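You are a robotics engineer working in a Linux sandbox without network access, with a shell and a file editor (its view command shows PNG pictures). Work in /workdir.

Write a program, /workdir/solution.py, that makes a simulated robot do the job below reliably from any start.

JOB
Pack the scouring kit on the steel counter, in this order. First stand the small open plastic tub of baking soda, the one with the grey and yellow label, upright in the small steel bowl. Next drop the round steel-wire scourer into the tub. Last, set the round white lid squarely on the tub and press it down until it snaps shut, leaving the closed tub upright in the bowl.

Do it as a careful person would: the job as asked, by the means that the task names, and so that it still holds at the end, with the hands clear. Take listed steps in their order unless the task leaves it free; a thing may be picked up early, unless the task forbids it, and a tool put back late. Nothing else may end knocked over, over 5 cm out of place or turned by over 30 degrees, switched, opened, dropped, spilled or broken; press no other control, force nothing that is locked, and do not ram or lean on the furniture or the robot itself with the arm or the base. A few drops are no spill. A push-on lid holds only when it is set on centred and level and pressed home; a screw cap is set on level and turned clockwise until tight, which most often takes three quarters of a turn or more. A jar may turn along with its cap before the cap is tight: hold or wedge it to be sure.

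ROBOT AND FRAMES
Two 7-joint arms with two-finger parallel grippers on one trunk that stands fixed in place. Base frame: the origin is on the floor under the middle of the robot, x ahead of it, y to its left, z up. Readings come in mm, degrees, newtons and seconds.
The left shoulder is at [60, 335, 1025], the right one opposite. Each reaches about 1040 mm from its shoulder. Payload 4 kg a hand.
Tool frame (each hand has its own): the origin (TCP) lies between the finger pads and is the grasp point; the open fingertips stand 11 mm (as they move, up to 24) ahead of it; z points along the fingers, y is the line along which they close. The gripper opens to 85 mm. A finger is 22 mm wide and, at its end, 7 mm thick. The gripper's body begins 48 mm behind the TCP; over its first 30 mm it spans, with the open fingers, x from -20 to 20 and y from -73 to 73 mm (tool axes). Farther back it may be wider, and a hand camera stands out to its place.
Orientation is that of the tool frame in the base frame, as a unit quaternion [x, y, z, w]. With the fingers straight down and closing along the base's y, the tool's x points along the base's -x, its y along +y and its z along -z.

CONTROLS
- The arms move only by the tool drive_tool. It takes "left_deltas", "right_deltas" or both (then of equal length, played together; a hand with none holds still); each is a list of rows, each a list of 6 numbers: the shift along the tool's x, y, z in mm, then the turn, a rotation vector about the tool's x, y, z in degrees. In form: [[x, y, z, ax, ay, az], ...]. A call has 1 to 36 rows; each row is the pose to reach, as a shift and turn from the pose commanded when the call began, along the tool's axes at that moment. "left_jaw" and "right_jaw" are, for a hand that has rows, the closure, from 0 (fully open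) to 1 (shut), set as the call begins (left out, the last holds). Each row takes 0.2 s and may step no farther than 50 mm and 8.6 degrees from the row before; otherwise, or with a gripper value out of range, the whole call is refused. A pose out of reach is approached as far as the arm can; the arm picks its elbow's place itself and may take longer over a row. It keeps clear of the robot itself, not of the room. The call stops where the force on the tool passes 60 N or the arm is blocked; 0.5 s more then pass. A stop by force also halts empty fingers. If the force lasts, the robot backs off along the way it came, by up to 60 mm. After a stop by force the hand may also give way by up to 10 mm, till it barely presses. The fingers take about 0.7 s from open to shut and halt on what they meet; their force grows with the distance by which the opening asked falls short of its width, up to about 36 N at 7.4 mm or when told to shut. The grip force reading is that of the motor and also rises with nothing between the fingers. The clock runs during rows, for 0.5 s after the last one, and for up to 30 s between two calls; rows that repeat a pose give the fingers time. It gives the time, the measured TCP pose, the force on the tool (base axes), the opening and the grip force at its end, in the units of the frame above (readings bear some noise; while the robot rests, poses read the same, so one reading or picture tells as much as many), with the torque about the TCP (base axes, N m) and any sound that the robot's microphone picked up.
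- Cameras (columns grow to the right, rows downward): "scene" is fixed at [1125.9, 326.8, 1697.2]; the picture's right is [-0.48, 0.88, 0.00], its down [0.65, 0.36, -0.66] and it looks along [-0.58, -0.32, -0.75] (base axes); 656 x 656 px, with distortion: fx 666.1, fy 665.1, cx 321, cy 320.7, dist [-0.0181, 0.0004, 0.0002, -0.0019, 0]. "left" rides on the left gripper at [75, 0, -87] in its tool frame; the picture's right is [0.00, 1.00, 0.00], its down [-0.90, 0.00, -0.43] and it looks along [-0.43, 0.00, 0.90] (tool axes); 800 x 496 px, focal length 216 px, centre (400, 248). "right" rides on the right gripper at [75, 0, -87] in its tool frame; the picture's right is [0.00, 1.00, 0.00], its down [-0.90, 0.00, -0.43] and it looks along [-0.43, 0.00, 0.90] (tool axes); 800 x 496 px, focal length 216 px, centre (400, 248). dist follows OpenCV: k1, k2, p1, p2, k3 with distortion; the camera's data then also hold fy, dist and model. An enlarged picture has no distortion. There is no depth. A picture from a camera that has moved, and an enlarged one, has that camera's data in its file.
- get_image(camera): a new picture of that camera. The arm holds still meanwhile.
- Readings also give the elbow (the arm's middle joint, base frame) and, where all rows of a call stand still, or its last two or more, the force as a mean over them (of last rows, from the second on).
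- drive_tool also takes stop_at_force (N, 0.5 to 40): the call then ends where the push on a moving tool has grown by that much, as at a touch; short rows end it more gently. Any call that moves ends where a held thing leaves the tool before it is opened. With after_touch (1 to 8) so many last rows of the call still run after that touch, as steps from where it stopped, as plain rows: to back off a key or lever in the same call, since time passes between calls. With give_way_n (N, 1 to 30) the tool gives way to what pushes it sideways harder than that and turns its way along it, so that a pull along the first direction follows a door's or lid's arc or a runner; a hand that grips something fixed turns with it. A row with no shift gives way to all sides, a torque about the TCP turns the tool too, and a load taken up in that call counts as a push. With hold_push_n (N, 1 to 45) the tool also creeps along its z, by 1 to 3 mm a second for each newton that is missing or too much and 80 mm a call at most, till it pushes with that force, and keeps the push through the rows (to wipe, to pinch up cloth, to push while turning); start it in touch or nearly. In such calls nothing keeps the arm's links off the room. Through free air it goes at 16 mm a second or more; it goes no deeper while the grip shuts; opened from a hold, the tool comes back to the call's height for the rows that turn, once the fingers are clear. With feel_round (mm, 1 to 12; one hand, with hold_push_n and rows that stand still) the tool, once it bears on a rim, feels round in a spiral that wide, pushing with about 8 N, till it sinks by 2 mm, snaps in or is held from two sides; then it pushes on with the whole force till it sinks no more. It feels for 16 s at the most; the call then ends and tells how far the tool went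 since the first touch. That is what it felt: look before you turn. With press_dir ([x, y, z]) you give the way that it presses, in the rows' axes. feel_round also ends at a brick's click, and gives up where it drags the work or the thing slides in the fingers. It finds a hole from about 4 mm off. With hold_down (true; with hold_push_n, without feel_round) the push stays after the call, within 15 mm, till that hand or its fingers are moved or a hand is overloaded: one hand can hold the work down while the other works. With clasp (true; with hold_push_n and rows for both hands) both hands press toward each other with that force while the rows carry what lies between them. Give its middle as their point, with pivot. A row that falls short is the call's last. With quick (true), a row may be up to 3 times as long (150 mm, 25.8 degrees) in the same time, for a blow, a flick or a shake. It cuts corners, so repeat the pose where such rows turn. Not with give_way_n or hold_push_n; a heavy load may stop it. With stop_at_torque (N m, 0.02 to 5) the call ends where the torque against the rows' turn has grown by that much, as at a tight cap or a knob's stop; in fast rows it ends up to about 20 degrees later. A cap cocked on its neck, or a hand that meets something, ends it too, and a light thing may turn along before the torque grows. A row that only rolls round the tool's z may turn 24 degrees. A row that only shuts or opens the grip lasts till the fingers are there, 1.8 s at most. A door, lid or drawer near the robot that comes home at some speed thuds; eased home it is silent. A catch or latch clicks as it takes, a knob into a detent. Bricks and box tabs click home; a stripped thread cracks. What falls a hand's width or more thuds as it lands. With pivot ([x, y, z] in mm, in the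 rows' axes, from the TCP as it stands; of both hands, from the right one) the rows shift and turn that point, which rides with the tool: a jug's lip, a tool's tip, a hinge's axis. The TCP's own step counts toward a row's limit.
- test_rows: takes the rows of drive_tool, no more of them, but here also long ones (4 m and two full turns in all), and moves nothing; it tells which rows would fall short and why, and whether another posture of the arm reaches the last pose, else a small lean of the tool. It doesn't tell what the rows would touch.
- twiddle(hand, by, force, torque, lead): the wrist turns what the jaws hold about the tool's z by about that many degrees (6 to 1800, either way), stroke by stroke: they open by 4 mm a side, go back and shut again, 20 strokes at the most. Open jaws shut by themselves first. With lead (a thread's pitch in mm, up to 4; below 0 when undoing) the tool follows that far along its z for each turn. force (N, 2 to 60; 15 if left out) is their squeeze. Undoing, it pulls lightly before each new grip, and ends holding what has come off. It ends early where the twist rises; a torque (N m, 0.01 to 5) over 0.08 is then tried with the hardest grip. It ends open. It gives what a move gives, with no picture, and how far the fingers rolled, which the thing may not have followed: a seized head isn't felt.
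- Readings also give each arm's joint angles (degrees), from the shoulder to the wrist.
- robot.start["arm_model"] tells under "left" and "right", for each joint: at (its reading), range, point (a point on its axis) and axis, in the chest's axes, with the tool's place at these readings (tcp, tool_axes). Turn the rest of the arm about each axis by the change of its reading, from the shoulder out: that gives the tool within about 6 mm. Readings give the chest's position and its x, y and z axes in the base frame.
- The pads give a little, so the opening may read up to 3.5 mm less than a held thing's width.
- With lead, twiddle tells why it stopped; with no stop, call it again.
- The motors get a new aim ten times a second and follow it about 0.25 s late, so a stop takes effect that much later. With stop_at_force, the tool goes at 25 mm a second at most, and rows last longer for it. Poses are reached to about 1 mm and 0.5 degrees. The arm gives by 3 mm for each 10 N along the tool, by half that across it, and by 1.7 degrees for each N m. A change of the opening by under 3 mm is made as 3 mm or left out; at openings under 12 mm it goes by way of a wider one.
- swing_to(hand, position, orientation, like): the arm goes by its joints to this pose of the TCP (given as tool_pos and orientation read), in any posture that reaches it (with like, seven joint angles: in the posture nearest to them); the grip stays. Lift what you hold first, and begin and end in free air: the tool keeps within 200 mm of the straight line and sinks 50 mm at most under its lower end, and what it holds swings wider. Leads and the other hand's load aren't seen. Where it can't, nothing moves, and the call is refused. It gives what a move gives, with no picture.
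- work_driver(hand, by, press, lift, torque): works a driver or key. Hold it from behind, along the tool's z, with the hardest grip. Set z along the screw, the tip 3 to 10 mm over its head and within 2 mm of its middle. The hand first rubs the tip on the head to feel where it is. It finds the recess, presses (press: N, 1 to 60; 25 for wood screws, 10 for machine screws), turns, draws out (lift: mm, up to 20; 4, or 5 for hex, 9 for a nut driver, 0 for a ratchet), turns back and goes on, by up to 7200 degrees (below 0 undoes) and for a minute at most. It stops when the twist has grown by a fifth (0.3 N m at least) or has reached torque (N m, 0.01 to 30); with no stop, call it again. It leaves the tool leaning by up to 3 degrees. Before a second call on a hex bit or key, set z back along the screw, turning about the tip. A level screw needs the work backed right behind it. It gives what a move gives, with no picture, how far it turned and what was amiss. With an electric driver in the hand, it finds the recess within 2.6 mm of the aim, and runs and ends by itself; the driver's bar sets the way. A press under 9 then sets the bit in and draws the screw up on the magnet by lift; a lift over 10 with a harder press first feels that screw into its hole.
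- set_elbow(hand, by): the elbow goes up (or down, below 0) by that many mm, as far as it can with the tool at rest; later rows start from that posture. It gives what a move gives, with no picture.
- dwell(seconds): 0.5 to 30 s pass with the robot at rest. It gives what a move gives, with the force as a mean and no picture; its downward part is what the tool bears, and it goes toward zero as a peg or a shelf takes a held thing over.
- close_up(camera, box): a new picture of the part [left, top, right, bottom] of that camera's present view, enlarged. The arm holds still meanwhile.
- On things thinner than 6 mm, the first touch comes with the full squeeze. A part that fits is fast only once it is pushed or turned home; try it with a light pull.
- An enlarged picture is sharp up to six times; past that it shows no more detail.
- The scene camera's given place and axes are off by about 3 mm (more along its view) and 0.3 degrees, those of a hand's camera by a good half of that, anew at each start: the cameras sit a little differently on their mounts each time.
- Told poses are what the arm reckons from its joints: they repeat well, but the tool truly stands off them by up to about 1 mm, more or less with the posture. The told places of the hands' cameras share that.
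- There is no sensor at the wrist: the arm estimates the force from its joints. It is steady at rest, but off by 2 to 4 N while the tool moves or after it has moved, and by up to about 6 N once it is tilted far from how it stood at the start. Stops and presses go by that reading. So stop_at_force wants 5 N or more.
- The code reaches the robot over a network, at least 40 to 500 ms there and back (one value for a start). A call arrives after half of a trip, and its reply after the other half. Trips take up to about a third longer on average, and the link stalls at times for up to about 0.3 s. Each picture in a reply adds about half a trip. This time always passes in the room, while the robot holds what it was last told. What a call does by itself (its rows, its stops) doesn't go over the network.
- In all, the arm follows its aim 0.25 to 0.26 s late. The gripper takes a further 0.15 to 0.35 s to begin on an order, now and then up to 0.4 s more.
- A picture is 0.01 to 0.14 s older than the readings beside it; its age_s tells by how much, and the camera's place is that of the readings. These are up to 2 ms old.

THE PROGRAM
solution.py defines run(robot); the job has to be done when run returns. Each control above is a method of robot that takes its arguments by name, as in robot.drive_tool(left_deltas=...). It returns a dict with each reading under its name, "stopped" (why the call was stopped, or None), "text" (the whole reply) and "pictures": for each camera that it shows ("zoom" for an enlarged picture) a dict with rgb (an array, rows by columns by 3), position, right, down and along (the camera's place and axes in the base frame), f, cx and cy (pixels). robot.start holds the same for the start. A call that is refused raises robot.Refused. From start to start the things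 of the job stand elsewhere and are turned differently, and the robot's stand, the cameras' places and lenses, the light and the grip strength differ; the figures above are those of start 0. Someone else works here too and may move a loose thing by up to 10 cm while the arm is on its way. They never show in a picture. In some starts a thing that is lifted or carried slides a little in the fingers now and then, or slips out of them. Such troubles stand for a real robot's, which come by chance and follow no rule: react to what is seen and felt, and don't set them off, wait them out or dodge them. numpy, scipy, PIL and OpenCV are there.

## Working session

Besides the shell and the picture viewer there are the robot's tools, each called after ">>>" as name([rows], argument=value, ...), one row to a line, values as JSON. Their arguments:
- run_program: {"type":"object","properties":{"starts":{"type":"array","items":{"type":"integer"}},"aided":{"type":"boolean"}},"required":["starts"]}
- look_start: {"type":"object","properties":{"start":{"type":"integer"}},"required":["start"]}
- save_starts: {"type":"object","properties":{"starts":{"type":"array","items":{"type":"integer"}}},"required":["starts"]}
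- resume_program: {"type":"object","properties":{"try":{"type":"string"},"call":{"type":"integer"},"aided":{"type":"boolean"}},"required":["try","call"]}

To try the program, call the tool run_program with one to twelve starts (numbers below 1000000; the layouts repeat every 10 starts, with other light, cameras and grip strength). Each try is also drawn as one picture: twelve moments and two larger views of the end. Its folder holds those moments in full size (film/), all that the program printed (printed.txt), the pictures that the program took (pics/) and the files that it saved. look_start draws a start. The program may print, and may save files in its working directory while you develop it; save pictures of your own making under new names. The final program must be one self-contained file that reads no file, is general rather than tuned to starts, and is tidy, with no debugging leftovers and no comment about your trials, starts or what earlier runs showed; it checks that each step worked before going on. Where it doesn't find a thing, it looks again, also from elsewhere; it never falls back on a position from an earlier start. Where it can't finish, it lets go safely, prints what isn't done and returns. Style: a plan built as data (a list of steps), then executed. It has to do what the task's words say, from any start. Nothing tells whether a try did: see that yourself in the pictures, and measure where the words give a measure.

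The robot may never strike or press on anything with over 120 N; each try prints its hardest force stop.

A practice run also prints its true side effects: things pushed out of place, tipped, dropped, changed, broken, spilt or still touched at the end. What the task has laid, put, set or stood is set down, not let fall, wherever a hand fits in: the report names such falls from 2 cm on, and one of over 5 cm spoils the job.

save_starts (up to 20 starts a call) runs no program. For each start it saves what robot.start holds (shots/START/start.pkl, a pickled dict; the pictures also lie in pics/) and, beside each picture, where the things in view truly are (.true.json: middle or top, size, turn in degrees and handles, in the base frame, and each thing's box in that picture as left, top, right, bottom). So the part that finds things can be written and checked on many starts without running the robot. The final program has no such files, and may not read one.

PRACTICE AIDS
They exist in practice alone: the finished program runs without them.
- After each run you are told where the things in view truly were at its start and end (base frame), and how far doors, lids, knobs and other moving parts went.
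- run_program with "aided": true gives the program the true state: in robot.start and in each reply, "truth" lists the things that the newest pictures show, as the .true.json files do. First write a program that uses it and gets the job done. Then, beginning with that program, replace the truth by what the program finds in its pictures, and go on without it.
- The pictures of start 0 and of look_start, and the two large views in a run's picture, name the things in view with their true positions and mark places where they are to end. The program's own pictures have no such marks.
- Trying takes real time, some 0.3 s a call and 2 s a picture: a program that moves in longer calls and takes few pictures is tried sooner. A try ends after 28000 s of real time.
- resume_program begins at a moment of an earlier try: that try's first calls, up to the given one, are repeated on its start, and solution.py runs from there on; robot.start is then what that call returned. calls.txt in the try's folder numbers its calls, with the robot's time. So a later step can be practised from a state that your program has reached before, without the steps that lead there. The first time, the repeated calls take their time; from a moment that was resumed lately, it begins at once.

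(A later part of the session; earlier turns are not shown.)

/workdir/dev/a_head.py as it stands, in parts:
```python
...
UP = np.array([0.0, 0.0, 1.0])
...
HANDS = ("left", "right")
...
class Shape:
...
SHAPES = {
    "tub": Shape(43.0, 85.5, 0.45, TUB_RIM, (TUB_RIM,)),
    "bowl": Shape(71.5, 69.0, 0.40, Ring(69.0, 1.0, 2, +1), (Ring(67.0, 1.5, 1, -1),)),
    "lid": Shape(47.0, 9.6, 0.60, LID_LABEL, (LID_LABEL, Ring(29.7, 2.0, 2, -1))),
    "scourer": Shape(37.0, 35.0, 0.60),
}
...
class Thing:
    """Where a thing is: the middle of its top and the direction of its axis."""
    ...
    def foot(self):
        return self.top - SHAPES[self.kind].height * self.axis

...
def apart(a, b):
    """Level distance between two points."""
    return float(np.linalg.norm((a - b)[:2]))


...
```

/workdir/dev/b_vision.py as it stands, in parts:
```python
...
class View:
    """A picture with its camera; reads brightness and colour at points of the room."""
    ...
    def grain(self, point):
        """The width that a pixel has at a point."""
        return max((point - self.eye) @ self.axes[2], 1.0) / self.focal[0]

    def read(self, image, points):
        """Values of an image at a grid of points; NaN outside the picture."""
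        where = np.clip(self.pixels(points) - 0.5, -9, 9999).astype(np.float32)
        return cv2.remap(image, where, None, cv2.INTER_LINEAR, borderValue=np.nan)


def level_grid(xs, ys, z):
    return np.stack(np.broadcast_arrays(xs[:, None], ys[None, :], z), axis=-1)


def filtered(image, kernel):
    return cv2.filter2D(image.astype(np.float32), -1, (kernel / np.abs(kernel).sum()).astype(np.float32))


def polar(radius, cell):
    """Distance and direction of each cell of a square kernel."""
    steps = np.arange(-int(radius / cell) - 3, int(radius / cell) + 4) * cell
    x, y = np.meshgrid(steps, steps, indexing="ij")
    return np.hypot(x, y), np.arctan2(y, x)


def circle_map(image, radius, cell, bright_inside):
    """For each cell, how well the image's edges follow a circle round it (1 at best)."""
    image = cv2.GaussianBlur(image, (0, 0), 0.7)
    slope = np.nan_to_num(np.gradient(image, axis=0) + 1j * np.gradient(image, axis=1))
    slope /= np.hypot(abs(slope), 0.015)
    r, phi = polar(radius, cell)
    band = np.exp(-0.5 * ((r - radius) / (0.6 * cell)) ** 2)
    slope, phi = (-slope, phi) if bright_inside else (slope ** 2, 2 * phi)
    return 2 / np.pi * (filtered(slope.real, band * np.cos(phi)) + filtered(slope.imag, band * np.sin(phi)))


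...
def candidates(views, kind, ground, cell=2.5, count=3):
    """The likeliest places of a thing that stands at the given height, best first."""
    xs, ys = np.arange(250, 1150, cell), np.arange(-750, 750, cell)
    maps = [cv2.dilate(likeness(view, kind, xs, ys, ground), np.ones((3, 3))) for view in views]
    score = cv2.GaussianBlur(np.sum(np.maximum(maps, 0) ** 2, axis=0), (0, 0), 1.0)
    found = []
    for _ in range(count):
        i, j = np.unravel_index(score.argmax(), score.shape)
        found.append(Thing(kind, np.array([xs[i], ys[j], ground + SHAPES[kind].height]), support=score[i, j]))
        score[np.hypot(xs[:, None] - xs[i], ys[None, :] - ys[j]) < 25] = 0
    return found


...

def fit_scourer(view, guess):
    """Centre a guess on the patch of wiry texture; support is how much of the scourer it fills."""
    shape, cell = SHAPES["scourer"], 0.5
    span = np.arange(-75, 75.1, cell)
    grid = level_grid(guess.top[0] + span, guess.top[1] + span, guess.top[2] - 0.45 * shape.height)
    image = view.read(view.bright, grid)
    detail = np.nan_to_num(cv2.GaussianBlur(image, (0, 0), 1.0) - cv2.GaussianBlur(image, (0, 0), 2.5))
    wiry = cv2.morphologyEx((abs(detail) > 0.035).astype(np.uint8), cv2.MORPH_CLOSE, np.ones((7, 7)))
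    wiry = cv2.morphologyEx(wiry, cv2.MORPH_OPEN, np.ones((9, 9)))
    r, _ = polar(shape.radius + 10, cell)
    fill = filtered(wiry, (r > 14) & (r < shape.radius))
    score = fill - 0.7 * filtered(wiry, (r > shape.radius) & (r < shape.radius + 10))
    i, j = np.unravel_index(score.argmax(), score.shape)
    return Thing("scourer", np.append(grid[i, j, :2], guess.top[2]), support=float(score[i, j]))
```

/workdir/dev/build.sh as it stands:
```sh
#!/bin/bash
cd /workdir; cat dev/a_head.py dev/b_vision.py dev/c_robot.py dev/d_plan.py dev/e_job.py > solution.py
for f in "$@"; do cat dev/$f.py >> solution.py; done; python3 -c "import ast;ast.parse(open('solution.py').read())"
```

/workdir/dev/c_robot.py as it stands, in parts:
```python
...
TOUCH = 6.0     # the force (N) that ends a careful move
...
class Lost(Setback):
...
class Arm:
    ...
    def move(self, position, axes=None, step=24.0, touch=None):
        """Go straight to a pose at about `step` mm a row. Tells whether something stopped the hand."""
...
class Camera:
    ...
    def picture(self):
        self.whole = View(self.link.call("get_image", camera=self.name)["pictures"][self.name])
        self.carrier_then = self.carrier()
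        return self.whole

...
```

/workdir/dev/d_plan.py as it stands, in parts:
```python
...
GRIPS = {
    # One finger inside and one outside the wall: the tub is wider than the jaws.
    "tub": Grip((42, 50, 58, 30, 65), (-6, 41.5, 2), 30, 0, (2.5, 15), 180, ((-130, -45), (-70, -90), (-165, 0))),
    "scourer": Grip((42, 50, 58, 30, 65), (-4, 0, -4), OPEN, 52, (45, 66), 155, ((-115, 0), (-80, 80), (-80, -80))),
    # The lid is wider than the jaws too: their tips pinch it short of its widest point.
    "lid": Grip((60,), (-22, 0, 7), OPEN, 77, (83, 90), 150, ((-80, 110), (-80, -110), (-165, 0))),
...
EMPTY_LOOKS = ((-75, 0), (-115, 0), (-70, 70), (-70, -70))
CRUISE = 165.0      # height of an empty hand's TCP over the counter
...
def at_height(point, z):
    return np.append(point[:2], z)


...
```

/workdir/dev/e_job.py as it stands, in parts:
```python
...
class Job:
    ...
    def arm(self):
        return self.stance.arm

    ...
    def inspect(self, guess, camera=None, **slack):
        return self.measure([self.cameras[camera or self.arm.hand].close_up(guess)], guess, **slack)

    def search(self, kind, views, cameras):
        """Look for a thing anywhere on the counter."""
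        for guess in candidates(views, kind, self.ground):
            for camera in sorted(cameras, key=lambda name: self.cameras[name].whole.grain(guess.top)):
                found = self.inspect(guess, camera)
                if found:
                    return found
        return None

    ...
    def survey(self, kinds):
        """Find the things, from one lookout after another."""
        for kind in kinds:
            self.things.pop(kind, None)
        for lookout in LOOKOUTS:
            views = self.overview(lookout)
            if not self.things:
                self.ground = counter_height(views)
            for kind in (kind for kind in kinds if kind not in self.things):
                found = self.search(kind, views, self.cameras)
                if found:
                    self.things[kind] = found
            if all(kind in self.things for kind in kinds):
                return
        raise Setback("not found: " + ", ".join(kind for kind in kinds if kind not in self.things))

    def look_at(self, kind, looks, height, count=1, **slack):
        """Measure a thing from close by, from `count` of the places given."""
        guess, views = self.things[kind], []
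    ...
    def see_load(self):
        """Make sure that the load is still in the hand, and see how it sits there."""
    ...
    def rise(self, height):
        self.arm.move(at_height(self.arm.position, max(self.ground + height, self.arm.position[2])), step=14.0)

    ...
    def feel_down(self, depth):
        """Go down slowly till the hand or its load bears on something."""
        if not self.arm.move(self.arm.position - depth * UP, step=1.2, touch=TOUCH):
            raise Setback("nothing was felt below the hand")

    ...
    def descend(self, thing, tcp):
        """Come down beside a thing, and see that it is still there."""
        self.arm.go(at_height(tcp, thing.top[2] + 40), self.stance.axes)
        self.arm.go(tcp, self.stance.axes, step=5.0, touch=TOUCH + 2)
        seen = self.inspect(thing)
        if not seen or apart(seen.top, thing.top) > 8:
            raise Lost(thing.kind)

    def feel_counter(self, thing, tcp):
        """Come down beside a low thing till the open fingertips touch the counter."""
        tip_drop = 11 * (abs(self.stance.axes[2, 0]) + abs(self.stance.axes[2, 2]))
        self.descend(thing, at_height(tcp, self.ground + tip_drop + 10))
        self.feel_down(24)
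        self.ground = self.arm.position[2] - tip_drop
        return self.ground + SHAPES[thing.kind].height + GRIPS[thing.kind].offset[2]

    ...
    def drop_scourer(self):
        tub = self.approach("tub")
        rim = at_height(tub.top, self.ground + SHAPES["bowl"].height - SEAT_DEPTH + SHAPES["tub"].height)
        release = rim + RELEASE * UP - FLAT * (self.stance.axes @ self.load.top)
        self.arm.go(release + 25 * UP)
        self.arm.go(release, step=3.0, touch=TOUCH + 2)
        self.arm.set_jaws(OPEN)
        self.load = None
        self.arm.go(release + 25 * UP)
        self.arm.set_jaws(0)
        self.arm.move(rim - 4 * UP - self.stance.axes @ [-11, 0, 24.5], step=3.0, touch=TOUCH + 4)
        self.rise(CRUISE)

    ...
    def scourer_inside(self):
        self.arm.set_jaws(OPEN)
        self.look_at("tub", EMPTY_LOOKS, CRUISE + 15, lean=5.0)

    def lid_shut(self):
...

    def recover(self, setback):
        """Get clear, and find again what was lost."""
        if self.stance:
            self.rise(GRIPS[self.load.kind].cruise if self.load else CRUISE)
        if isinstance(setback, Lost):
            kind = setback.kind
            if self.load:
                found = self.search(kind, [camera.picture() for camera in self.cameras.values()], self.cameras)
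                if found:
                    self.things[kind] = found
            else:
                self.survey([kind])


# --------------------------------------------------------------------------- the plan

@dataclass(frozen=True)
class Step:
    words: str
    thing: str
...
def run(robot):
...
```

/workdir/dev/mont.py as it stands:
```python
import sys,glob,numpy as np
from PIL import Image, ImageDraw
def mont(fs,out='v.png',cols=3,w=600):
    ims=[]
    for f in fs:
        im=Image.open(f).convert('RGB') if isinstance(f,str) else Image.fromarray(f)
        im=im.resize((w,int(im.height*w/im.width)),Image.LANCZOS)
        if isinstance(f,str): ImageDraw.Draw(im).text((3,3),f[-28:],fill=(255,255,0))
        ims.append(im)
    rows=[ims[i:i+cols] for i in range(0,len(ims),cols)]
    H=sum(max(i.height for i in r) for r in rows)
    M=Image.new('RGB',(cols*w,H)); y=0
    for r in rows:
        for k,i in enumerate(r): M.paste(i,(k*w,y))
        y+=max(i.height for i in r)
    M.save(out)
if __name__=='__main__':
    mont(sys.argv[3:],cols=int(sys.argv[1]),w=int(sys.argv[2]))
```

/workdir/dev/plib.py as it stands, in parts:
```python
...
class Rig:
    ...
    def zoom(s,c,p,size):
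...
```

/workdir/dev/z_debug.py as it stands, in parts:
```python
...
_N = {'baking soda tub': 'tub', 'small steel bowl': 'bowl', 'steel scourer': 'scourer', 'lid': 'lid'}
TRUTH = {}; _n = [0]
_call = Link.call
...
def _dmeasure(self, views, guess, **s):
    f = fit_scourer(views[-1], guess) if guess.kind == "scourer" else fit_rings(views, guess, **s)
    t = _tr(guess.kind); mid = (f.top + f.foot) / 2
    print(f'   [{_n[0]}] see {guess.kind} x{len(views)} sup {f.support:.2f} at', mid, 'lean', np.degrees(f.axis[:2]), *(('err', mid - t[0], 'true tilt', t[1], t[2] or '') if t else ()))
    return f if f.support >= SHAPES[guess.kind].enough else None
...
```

View /workdir/runs/018_start0/film.png

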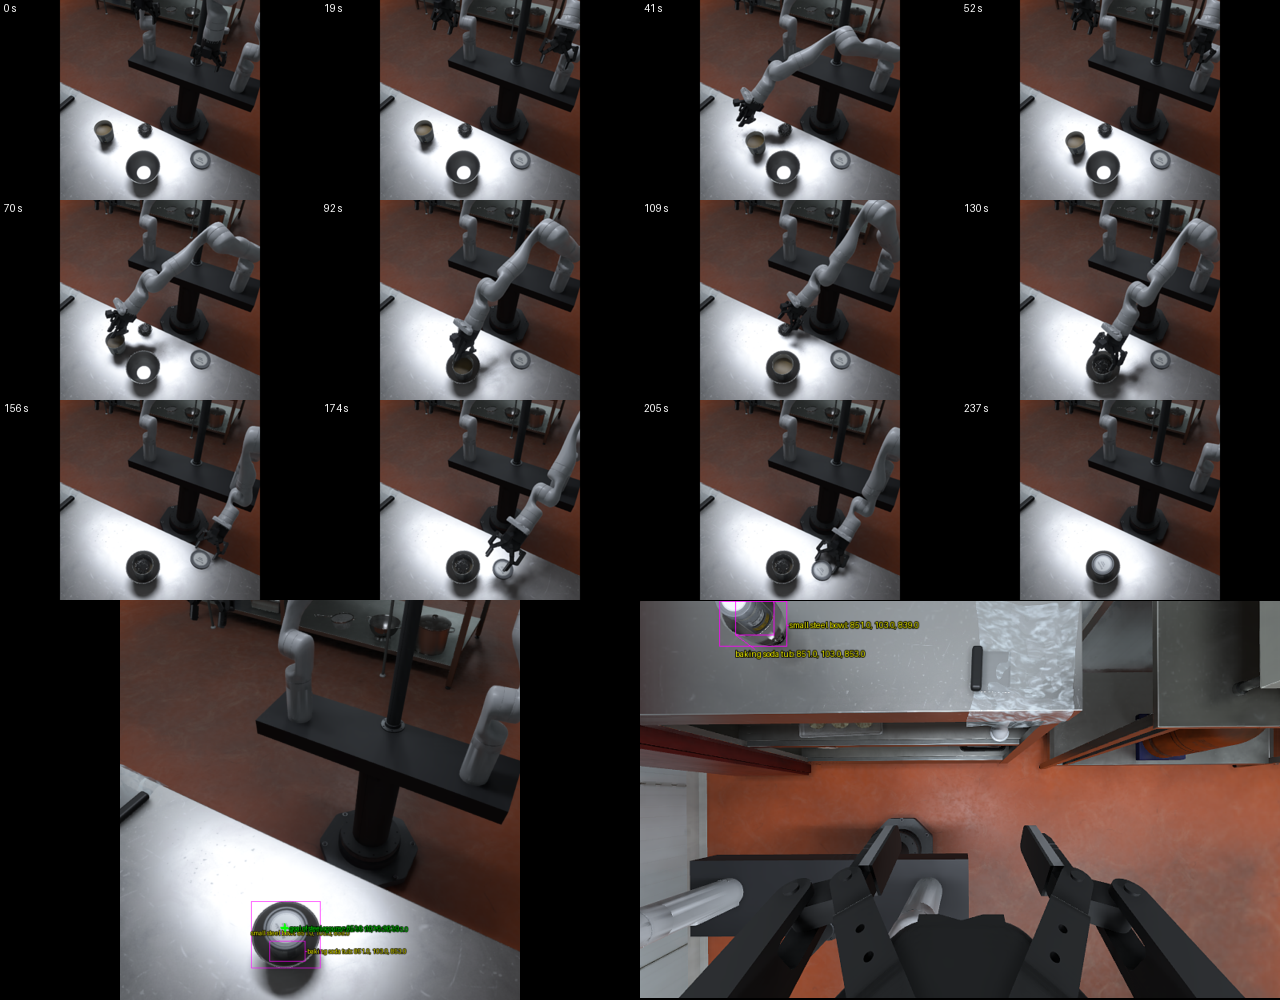

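```bash
cd /workdir; ls runs/018_start0/pics/*zoom.png | sed 's/.*\///' | tr '\n' ' '; python3 - <<'EOF'
import glob,subprocess
z=sorted(glob.glob('runs/018_start0/pics/*zoom.png'))
subprocess.run(['python3','dev/mont.py','4','380']+[z[i] for i in (3,8,9,10,13,14,16,17,18,20,21,len(z)-1)])
EOF
```

```text
008_zoom.png 009_zoom.png 010_zoom.png 011_zoom.png 019_zoom.png 025_zoom.png 034_zoom.png 041_zoom.png 047_zoom.png 051_zoom.png 054_zoom.png 056_zoom.png 057_zoom.png 061_zoom.png 073_zoom.png 075_zoom.png 079_zoom.png 083_zoom.png 090_zoom.png 093_zoom.png 094_zoom.png 109_zoom.png 114_zoom.png 117_zoom.png 126_zoom.png 130_zoom.png 132_zoom.png 133_zoom.png 142_zoom.png 147_zoom.png 151_zoom.png 159_zoom.png 161_zoom.png 163_zoom.png 164_zoom.png 167_zoom.png 177_zoom.png 
```

View /workdir/v.png

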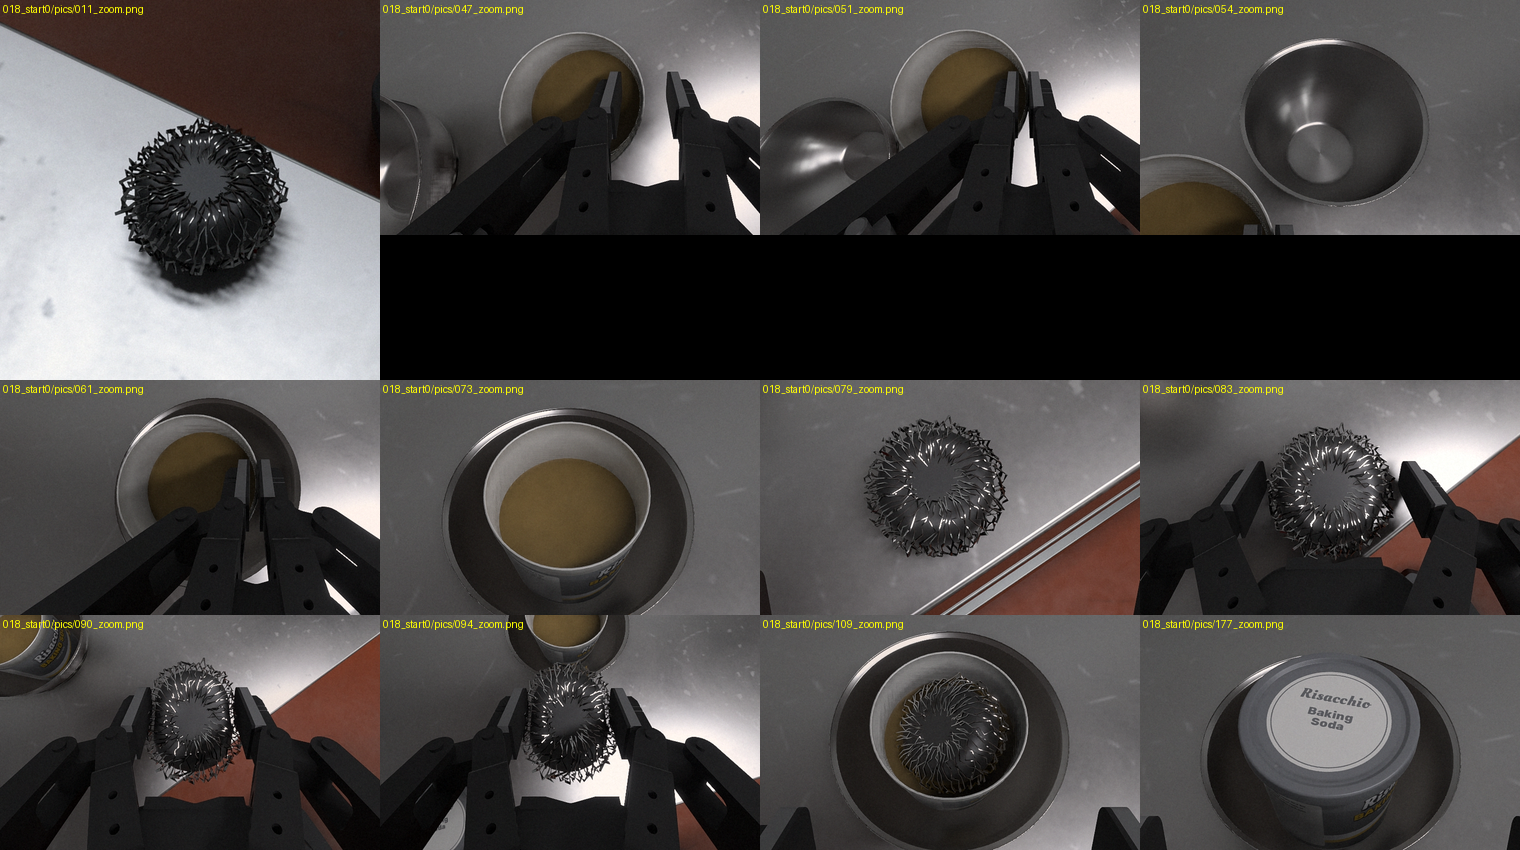

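```bash
cd /workdir
cat > dev/t6.py <<'EOF'
import pickle,json,glob
from PIL import Image
exec(open('dev/a_head.py').read()+open('dev/b_vision.py').read())
np.set_printoptions(precision=1,suppress=True,linewidth=170)
def load(f):
    P=json.load(open(f[:-4]+'.json')); P['rgb']=np.array(Image.open(f).convert('RGB')); return P
def fit2(view,guess,dbg=None):
    shape, cell = SHAPES["scourer"], 0.5
    span = np.arange(-75, 75.1, cell)
    grid = level_grid(guess.top[0] + span, guess.top[1] + span, guess.top[2] - 0.45 * shape.height)
    image = view.read(view.bright, grid)
    detail = np.nan_to_num(cv2.GaussianBlur(image, (0, 0), 0.9) - cv2.GaussianBlur(image, (0, 0), 2.2))
    a,b=np.gradient(detail); slope=(a+1j*b)
    energy=cv2.GaussianBlur(abs(slope),(0,0),4)
    s2=slope**2/(abs(slope)+1e-6)
    ordered=np.hypot(cv2.GaussianBlur(s2.real,(0,0),4),cv2.GaussianBlur(s2.imag,(0,0),4))
    tangle=energy-ordered
    wiry=np.clip((tangle-0.003)/0.004,0,1)
    r, _ = polar(shape.radius + 14, cell)
    fill = filtered(wiry, (r > 12) & (r < shape.radius))
    score = fill - 0.7 * filtered(wiry, (r > shape.radius+4) & (r < shape.radius + 14))
    i, j = np.unravel_index(score.argmax(), score.shape)
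    if dbg is not None: dbg.append(cv2.resize(np.clip(tangle*15000,0,255).astype(np.uint8),(125,125)))
    return Thing("scourer", np.append(grid[i, j, :2], guess.top[2]), support=float(score[i, j]))
dbg=[]
for i in range(10):
    D=pickle.load(open(f'runs/015_start{i}/data.pkl','rb')); o=[]
    for n,Z in sorted(D['zoom'],key=lambda a:a[0]):
        g=Thing('scourer',np.append(D['truth'][n][:2],839.)); f=fit2(View(Z),g,dbg); o.append(f'{n[-4:]} {f.support:.2f}')
    print(i,*o,(f.top-g.top)[:2],(fit_scourer(View(Z),g).top-g.top)[:2])
for n,t in (('011',(667,-2,839)),('079',(667,-2,839)),('083',(667,-2,839)),('090',(669,-5,960)),('094',(742,131,960)),('109',(851,103,888)),('073',(851,103,888)),('047',(811,-67,888))):
    g=Thing('scourer',np.array(t,float)); f=fit2(View(load(f'runs/018_start0/pics/{n}_zoom.png')),g,dbg); print(n,round(f.support,2),(f.top-g.top)[:2])
cv2.imwrite('v.png',np.vstack([np.hstack(dbg[k:k+12]) for k in range(0,48,12)]))
EOF
python3 dev/t6.py
```

```text
0  tub 0.42 lid 0.24 bowl 0.41 urer 0.83 [-1.5 -3.5] [-1. -3.]
1  tub 0.47 lid 0.24 bowl 0.39 urer 0.92 [-1.   1.5] [0.  1.5]
2  tub 0.42 lid 0.23 bowl 0.38 urer 0.98 [-1.   1.5] [0. 1.]
3  tub 0.22 lid 0.23 bowl 0.40 urer 0.80 [3.5 4. ] [4.5 4.5]
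4  tub 0.42 lid 0.23 bowl 0.34 urer 0.82 [-4.  -1.5] [-2. -1.]
5  tub 0.35 lid 0.23 bowl 0.40 urer 0.82 [1. 1.] [1.5 0.5]
6  tub 0.42 lid 0.48 bowl 0.30 urer 0.67 [5.5 4.5] [4. 4.]
7  tub 0.25 lid 0.23 bowl 0.28 urer 0.86 [ 4.  -1.5] [ 6. -2.]
8  tub 0.35 lid 0.22 bowl 0.29 urer 0.88 [ 2.5 -0.5] [ 2.  -0.5]
9  tub 0.46 lid 0.24 bowl 0.45 urer 0.81 [8.5 5.5] [9. 6.]
011 0.73 [12.5 10.5]
079 0.84 [ 1.5 -2.5]
083 0.56 [ 6. -4.]
090 0.52 [ 1. -9.]
094 0.47 [-20.  34.]
109 0.59 [ 7.5 -5. ]
073 0.48 [-8. 75.]
047 0.6 [-4. -8.]
```

View /workdir/v.png

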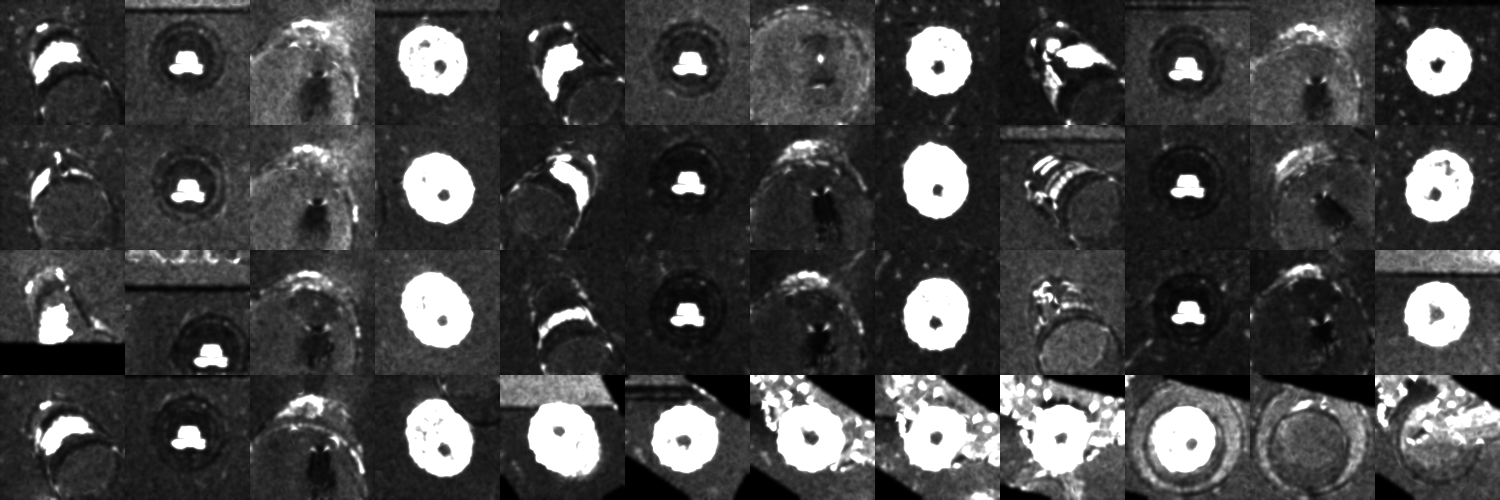

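```bash
cd /workdir; sed -i 's/    image = view.read(view.bright, grid)/    image = np.log(np.exp(view.read(view.bright, grid))+40)/; s/wiry=np.clip((tangle-0.003)\/0.004,0,1)/wiry=np.clip((tangle-0.005)\/0.004,0,1)/; s/tangle\*15000/tangle*10000/' dev/t6.py; python3 dev/t6.py
```

```text
0  tub 0.38 lid 0.22 bowl 0.25 urer 0.89 [-2.5 -4.5] [-1. -3.]
1  tub 0.42 lid 0.22 bowl 0.06 urer 0.97 [-1.5  1. ] [0.  1.5]
2  tub 0.38 lid 0.22 bowl 0.17 urer 0.99 [-0.5  1. ] [0. 1.]
3  tub 0.17 lid 0.22 bowl 0.16 urer 0.89 [2. 3.] [4.5 4.5]
4  tub 0.32 lid 0.21 bowl 0.18 urer 0.88 [-6. -2.] [-2. -1.]
5  tub 0.22 lid 0.21 bowl 0.14 urer 0.86 [0. 1.] [1.5 0.5]
6  tub 0.34 lid 0.43 bowl 0.14 urer 0.81 [3.  2.5] [4. 4.]
7  tub 0.21 lid 0.21 bowl 0.12 urer 0.91 [ 4. -1.] [ 6. -2.]
8  tub 0.16 lid 0.21 bowl 0.15 urer 0.99 [ 2.5 -0.5] [ 2.  -0.5]
9  tub 0.38 lid 0.22 bowl 0.21 urer 0.82 [7.5 5. ] [9. 6.]
011 0.8 [-2.5 -1. ]
079 0.98 [ 1. -3.]
083 0.87 [ 1. -2.]
090 0.77 [2. 0.]
094 0.74 [ 1.  -5.5]
109 0.96 [ 3.5 -4. ]
073 0.08 [-15.5  -1.5]
047 0.31 [-47. -75.]
```

View /workdir/v.png

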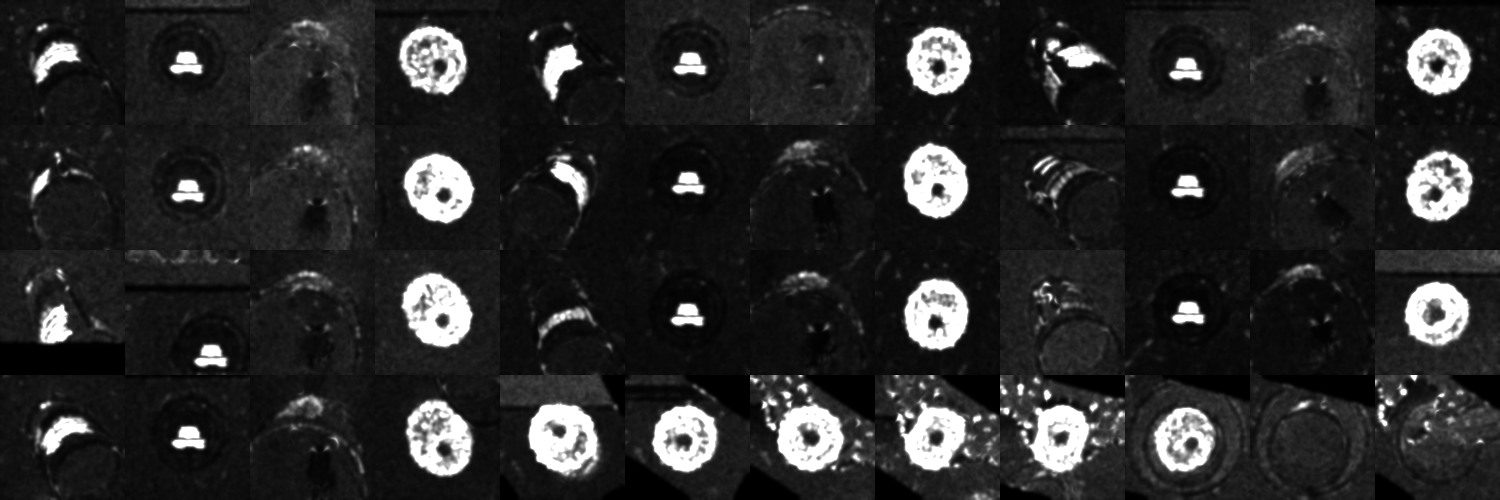

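```bash
cd /workdir; python3 - <<'EOF'
b=open('dev/b_vision.py').read()
b=b[:b.index('def fit_scourer')]+'''def fit_scourer(view, guess):
    """Centre a guess on the patch of tangled fine lines; support is how much of the scourer that fills."""
    shape, cell = SHAPES["scourer"], 0.5
    span = np.arange(-75, 75.1, cell)
    grid = level_grid(guess.top[0] + span, guess.top[1] + span, guess.top[2] - 0.45 * shape.height)
    image = np.log(np.exp(view.read(view.bright, grid)) + 40)
    detail = np.nan_to_num(blurred(image, 0.9) - blurred(image, 2.2))
    slope = np.gradient(detail, axis=0) + 1j * np.gradient(detail, axis=1)
    way = slope**2 / (abs(slope) + 1e-6)
    tangle = blurred(abs(slope), 4) - np.hypot(blurred(way.real, 4), blurred(way.imag, 4))
    wiry = np.clip((tangle - 0.005) / 0.004, 0, 1)
    r, _ = polar(shape.radius + 14, cell)
    score = (filtered(wiry, (r > 12) & (r < shape.radius))
             - 0.7 * filtered(wiry, (r > shape.radius + 4) & (r < shape.radius + 14)))
    i, j = np.unravel_index(blurred(score, 6).argmax(), score.shape)
    return Thing("scourer", np.append(grid[i, j, :2], guess.top[2]), support=float(score[i, j]))
'''
b=b.replace('def filtered(','def blurred(image, width):\n    return cv2.GaussianBlur(image, (0, 0), width)\n\n\ndef filtered(')
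b=b.replace('image = cv2.GaussianBlur(image, (0, 0), 0.7)','image = blurred(image, 0.7)').replace('score = cv2.GaussianBlur(np.sum(np.maximum(maps, 0) ** 2, axis=0), (0, 0), 1.0)','score = blurred(np.sum(np.maximum(maps, 0) ** 2, axis=0), 1.0)')
open('dev/b_vision.py','w').write(b)
a=open('dev/a_head.py').read().replace('Shape(37.0, 35.0, 0.60)','Shape(37.0, 35.0, 0.55)'); open('dev/a_head.py','w').write(a)

e=open('dev/e_job.py').read()
def sub(old,new):
    global e
    assert old in e, old
    e=e.replace(old,new)
sub('''    def search(self, kind, views, cameras):
        """Look for a thing anywhere on the counter."""
        for guess in candidates(views, kind, self.ground):
            for camera in sorted(cameras, key=lambda name: self.cameras[name].whole.grain(guess.top)):
''','''    def search(self, kind, views):
        """Look for a thing anywhere on the counter."""
        for guess in candidates(views, kind, self.ground):
            hands = sorted(HANDS, key=lambda hand: np.linalg.norm(self.cameras[hand].whole.eye - guess.top))
            for camera in (hands[0], "scene", hands[1]):
''')
sub('found = self.search(kind, views, self.cameras)','found = self.search(kind, views)')
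sub('''            if all(kind in self.things for kind in kinds):
                return
''','''            if all(kind in self.things for kind in kinds):
                if len(kinds) == len(SHAPES):
                    self.ground = float(np.median([thing.foot[2] for thing in self.things.values() if thing.kind != "scourer"]))
                    self.things["scourer"].top[2] = self.ground + SHAPES["scourer"].height
                return
''')
old=e[e.index('    def recover(self, setback):'):e.index('# --------------------------------------------------------------------------- the plan')]
sub(old,'''    def recover(self, setback):
        """Get clear, and find again what was lost."""
        lost = [setback.kind] if isinstance(setback, Lost) else []
        if self.stance:
            self.rise(GRIPS[self.load.kind].cruise if self.load else CRUISE)
        if self.load:
            try:
                self.see_load()
            except Lost as slip:
                lost.append(slip.kind)
        for kind in lost:
            found = self.search(kind, [camera.picture() for camera in self.cameras.values()])
            if found:
                self.things[kind] = found
            elif not self.load:
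                self.survey([kind])


''')
sub('''        self.arm.move(rim - 4 * UP - self.stance.axes @ [-11, 0, 24.5], step=3.0, touch=TOUCH + 4)''','''        self.inspect(Thing("scourer", rim - 6 * UP))
        self.arm.move(rim - 11 * UP - self.stance.axes @ [-11, 0, 24.5], step=3.0, touch=TOUCH + 4)''')
sub('''        self.look_at("tub", EMPTY_LOOKS, CRUISE + 15, lean=5.0)
''','''        tub = self.look_at("tub", EMPTY_LOOKS, CRUISE + 15, lean=5.0)
        scourer = self.inspect(Thing("scourer", tub.top - 6 * UP))
        if not scourer or apart(scourer.top, tub.top) > 20:
            raise Lost("scourer")
''')
sub('self.descend(thing, at_height(tcp, self.ground + tip_drop + 10))\n        self.feel_down(24)','self.descend(thing, at_height(tcp, self.ground + tip_drop + 12))\n        self.feel_down(26)')
open('dev/e_job.py','w').write(e)
z=open('dev/z_debug.py').read()
z=z.replace("    print(f'   [{_n[0]}] see","    if len(views)==1 and _last[0] is views[0]: return f if f.support >= SHAPES[guess.kind].enough else None\n    _last[0]=views[-1]\n    print(f'   [{_n[0]}] see").replace("TRUTH = {}; _n = [0]","TRUTH = {}; _n = [0]; _last=[None]")
z+='''
import builtins
_log=open('log.txt','w')
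def print(*a):
    builtins.print(*a,file=_log,flush=True)
    s=' '.join(map(str,a))
    if not s.startswith(' ') or 'snap' in s or 'sank' in s: builtins.print(s[:170])
'''
open('dev/z_debug.py','w').write(z)
EOF
dev/build.sh z_debug
```

```text
(no output)
```

>>> run_program(starts=[1,2,3,4,5], aided=true)

```text
start 1: the program ran to its end; ended at 221 s after 139 calls; force stops 0; side effects: none; picture: runs/019_start1/film.png
truly, at the start (base frame, mm): baking soda tub middle [802.0, -23.0, 847.0], turned -35.0 degrees; small steel bowl middle [534.0, 158.0, 839.0], turned -38.0 degrees; steel scourer middle [649.0, -311.0, 822.0], turned 45.0 degrees; lid middle [600.0, 334.0, 809.0], turned -90.0 degrees
truly, at the end (base frame, mm): baking soda tub middle [534.0, 159.0, 853.0], turned -1.0 degrees; small steel bowl middle [534.0, 159.0, 839.0], turned -38.0 degrees; steel scourer middle [536.0, 160.0, 852.0]
Trying again to stand the tub in the bowl: the right hand was stopped: stopped in row 7 (right hand): the force on the tool changed by as much as was asked; the commanded
Trying again to stand the tub in the bowl: the tub is not where it was.
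Done: stand the tub in the bowl.
Trying again to drop the scourer into the tub: the scourer is not where it was.
Trying again to drop the scourer into the tub: the right hand was stopped: stopped in row 5 (right hand): the force on the tool changed by as much as was asked; the comma
Trying again to drop the scourer into the tub: the right hand was stopped: stopped in row 5 (right hand): the force on the tool changed by as much as was asked; the comma
Trying again to drop the scourer into the tub: the right hand was stopped: stopped in row 5 (right hand): the force on the tool changed by as much as was asked; the comma
Trying again to drop the scourer into the tub: the right hand was stopped: stopped in row 5 (right hand): the force on the tool changed by as much as was asked; the comma
Trying again to drop the scourer into the tub: the right hand was stopped: stopped in row 5 (right hand): the force on the tool changed by as much as was asked; the comma
Not done (too many tries): drop the scourer into the tub; snap the lid onto the tub

start 2: the program ran to its end; ended at 90 s after 81 calls; force stops 0; side effects: tub tipped; picture: runs/019_start2/film.png
truly, at the start (base frame, mm): baking soda tub middle [797.0, -9.0, 847.0], turned -98.0 degrees; small steel bowl middle [808.0, 171.0, 839.0], turned 39.0 degrees; steel scourer middle [540.0, -329.0, 822.0], turned 13.0 degrees; lid middle [539.0, 300.0, 809.0], turned -90.0 degrees
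truly, at the end (base frame, mm): baking soda tub middle [736.0, -105.0, 844.0], turned -46.0 degrees; small steel bowl middle [808.0, 171.0, 839.0], turned 39.0 degrees; steel scourer middle [540.0, -329.0, 822.0], turned 13.0 degrees
Trying again to stand the tub in the bowl: the tub is not where it was.
Not done (not found: tub): stand the tub in the bowl; drop the scourer into the tub; snap the lid onto the tub

start 3: the program ran to its end; ended at 180 s after 151 calls; force stops 0; side effects: small steel bowl was pushed out of place; picture: runs/019_start3/film.png
truly, at the start (base frame, mm): baking soda tub middle [654.0, -219.0, 847.0], turned -14.0 degrees; small steel bowl middle [810.0, 90.0, 839.0], turned -25.0 degrees; steel scourer middle [670.0, -90.0, 822.0], turned 31.0 degrees; lid middle [513.0, 200.0, 809.0], turned -90.0 degrees
truly, at the end (base frame, mm): baking soda tub middle [727.0, 111.0, 847.0], turned 3.0 degrees; small steel bowl middle [918.0, -32.0, 839.0], turned -27.0 degrees; steel scourer middle [727.0, 111.0, 844.0]
Trying again to stand the tub in the bowl: the tub is not where it was.
Done: stand the tub in the bowl.
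Trying again to drop the scourer into the tub: the scourer is not where it was.
Trying again to drop the scourer into the tub: the left hand fell short of its aim.
Trying again to drop the scourer into the tub: the scourer is not where it was.
Trying again to drop the scourer into the tub: the left hand was stopped: stopped in row 6 (left hand): the force on the tool changed by as much as was asked; the command
Trying again to drop the scourer into the tub: the left hand was stopped: stopped in row 7 (left hand): the force on the tool changed by as much as was asked; the command
Trying again to drop the scourer into the tub: the left hand was stopped: stopped in row 6 (left hand): the force on the tool changed by as much as was asked; the command
Not done (too many tries): drop the scourer into the tub; snap the lid onto the tub

start 4: the program ran to its end; ended at 164 s after 178 calls; force stops 0; side effects: tub tipped; picture: runs/019_start4/film.png
truly, at the start (base frame, mm): baking soda tub middle [693.0, 85.0, 847.0], turned -143.0 degrees; small steel bowl middle [865.0, 295.0, 839.0], turned -118.0 degrees; steel scourer middle [824.0, -186.0, 822.0], turned -128.0 degrees; lid middle [685.0, 250.0, 809.0], turned -90.0 degrees
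truly, at the end (base frame, mm): baking soda tub middle [606.0, -12.0, 844.0], turned 152.0 degrees; small steel bowl middle [865.0, 295.0, 839.0], turned -118.0 degrees; steel scourer middle [824.0, -186.0, 822.0], turned -128.0 degrees
Trying again to stand the tub in the bowl: the left hand was stopped: stopped in row 8 (left hand): the force on the tool changed by as much as was asked; the commanded p
Trying again to stand the tub in the bowl: the tub is not where it was.
Trying again to stand the tub in the bowl: the tub is not where it was.
Trying again to stand the tub in the bowl: the left hand was stopped: stopped in row 11 (left hand): the held thing left the tool; the commanded pose is now the measured 
Trying again to stand the tub in the bowl: the tub is not where it was.
Trying again to stand the tub in the bowl: the tub is not where it was.
Not done (too many tries): stand the tub in the bowl; drop the scourer into the tub; snap the lid onto the tub

start 5: the program ran to its end; ended at 196 s after 120 calls; force stops 0; side effects: none; picture: runs/019_start5/film.png
truly, at the start (base frame, mm): baking soda tub middle [620.0, 0.0, 847.0], turned -171.0 degrees; small steel bowl middle [763.0, -36.0, 839.0], turned -91.0 degrees; steel scourer middle [762.0, -475.0, 822.0], turned 82.0 degrees; lid middle [668.0, 200.0, 809.0], turned -90.0 degrees
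truly, at the end (base frame, mm): baking soda tub middle [762.0, -37.0, 853.0], turned 174.0 degrees; small steel bowl middle [763.0, -37.0, 839.0], turned -91.0 degrees; steel scourer middle [761.0, -37.0, 860.0]
Done: stand the tub in the bowl.
Trying again to drop the scourer into the tub: the scourer is not where it was.
Done: drop the scourer into the tub.
   [111] stop [734.5, -23.1, 904.4] F [-2.9, -0.6, 3.3] w 84.8 39.1 it sank and bears again, or is held from two sides; the commanded pose is now the measured one snap
Done: snap the lid onto the tub.
```

```bash
cd /workdir; for i in 2 4; do echo "== $i"; cut -c1-150 runs/019_start$i/log.txt | grep -v "sup 0.[0-3]" | head -48; done
```

```text
== 2
   [6] see tub x1 sup 1.00 at [793.6  -8.8 850.2] lean [-0. -0.] err [-3.4  0.2  3.2] true tilt 0 
   [7] see bowl x1 sup 0.88 at [808.1 169.5 843.6] lean [-0.  0.] err [ 0.1 -1.5  4.6] true tilt 0 
   [8] see lid x1 sup 1.00 at [543.8 298.8 809.3] lean [-0. -0.] err [ 4.8 -1.2  0.3] true tilt 0 
   [9] see scourer x1 sup 0.99 at [ 541.  -328.5  815.5] lean [0. 0.] err [ 1.   0.5 -6.5] true tilt 0 
 [10] stance ('tub', 'bowl') left -33.75 42 1 ground 807.4 joints [  6. -22.  -6. 114.   7.  51. -15.]
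   [14] see tub x1 sup 0.99 at [799.4 -12.  849.6] lean [ 0. -0.] err [ 2.4 -3.   2.6] true tilt 0 
   [19] see tub x1 sup 0.79 at [799.1 -12.1 849.5] lean [ 0. -0.] err [ 2.1 -3.1  2.5] true tilt 0 
   [22] stop [771.3, -43.1, 984.5] F [-0.6, -1.5, 0.0] w 0.0 30.1 the held thing left the tool; the comman 
Trying again to stand the tub in the bowl: the tub is not where it was.
Not done (not found: tub): stand the tub in the bowl; drop the scourer into the tub; snap the lid onto the tub
== 4
   [6] see tub x1 sup 1.00 at [691.9  85.8 843.8] lean [ 0. -0.] err [-1.1  0.8 -3.2] true tilt 0 
   [7] see bowl x1 sup 0.86 at [861.5 295.3 837.2] lean [ 0. -0.] err [-3.5  0.3 -1.8] true tilt 0 
   [8] see lid x1 sup 1.00 at [685.6 251.  804.2] lean [ 0. -0.]
   [9] see scourer x1 sup 0.85 at [ 823.5 -187.5  815.5] lean [0. 0.] err [-0.5 -1.5 -6.5] true tilt 0 
 [10] stance ('tub', 'bowl') left -11.25 42 1 ground 801.1 joints [  6. -22.  -6. 114.   7.  51. -15.]
   [14] see tub x1 sup 1.00 at [693.6  84.3 847.2] lean [ 0.1 -0. ] err [ 0.6 -0.7  0.2] true tilt 0 
   [18] stop [678.7, 43.6, 906.9] F [-0.9, 1.4, 1.6] w 30.0 0.5 the force on the tool changed by as much 
Trying again to stand the tub in the bowl: the left hand was stopped: stopped in row 8 (left hand): the force on the tool changed by as much as was as
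 [19] stance ('tub', 'bowl') left -11.25 42 1 ground 801.1 joints [ 20.  34. -15.  92.  58.  24. -67.]
Trying again to stand the tub in the bowl: the tub is not where it was.
   [34] see tub x1 sup 0.94 at [653.8  11.9 846.5] lean [ 0. -0.] err [ 0.8 -0.1 -0.5] true tilt 0 
 [34] stance ('tub', 'bowl') left -33.75 42 1 ground 801.1 joints [ 10.  24. -11. 110.  62.  10. -65.]
   [38] see tub x1 sup 1.00 at [653.3  10.7 847.1] lean [ 0.1 -0. ] err [ 0.3 -1.3  0.1] true tilt 0 
   [43] see tub x1 sup 0.81 at [653.7  10.6 847.2] lean [ 0.1 -0. ] err [ 0.7 -1.4  0.2] true tilt 0 
   [46] stop [625.7, -19.4, 981.5] F [-0.1, 0.9, 1.5] w 0.0 35.4 the held thing left the tool; the comman 
Trying again to stand the tub in the bowl: the tub is not where it was.
   [52] see tub x1 sup 0.82 at [648.6 -81.  847.3] lean [0. 0.] err [ 0.6 -1.   0.3] true tilt 0 
 [52] stance ('tub', 'bowl') left -33.75 42 1 ground 801.1 joints [  7.  34. -36.  96.  58.  21. -46.]
   [56] see tub x1 sup 0.99 at [648.3 -81.  847. ] lean [ 0. -0.] err [ 0.3 -1.   0. ] true tilt 0 
   [61] see tub x1 sup 0.78 at [648.6 -81.6 847.7] lean [ 0.1 -0. ] err [ 0.6 -1.6  0.7] true tilt 0 
   [65] see tub x1 sup 0.76 at [648.  -85.9 932.5] lean [0. 3.] err [ 1.  -1.9  1.5] true tilt 3 
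     load [  2.3 -38.5   8.6] w 6.8 gf 43.6
   [66] stop [675.0, 117.1, 981.4] F [-1.3, 0.4, 2.0] w 0.0 35.5 the held thing left the tool; the comman 
Trying again to stand the tub in the bowl: the left hand was stopped: stopped in row 11 (left hand): the held thing left the tool; the commanded pose 
   [105] see tub x1 sup 0.56 at [711.6 288.1 824.6] lean [0. 0.] err [105.6 300.1 -19.4] true tilt 86 
 [106] stance ('tub', 'bowl') left -11.25 42 1 ground 801.1 joints [-48.   7. -29.  91. -16.  53.  36.]
Trying again to stand the tub in the bowl: the tub is not where it was.
   [128] see tub x1 sup 0.56 at [711.5 288.1 824.6] lean [0. 0.] err [105.5 300.1 -19.4] true tilt 86 
 [128] stance ('tub', 'bowl') left -11.25 42 1 ground 801.1 joints [-34.  28. -32. 108.  -4.   8.  26.]
Trying again to stand the tub in the bowl: the tub is not where it was.
   [176] see tub x1 sup 0.56 at [711.5 288.1 824.6] lean [0. 0.] err [105.5 300.1 -19.4] true tilt 86 
Not done (too many tries): stand the tub in the bowl; drop the scourer into the tub; snap the lid onto the tub
```

```bash
cd /workdir; ls runs/019_start2/ runs/019_start2/film; python3 - <<'EOF'
from PIL import Image
a=Image.open('runs/019_start2/film.png').crop((0,0,1280,600)); b=Image.open('runs/019_start4/film.png').crop((0,0,1280,600))
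m=Image.new('RGB',(1280,1200)); m.paste(a,(0,0)); m.paste(b,(0,600)); m.save('v.png')
EOF
```

```text
runs/019_start2/:
calls.txt
film
film.png
log.txt
pics
printed.txt
solution.py

runs/019_start2/film:
00_0s.png
01_18s.png
02_19s.png
03_32s.png
04_39s.png
05_44s.png
06_51s.png
07_60s.png
08_64s.png
09_78s.png
10_79s.png
11_90s.png
```

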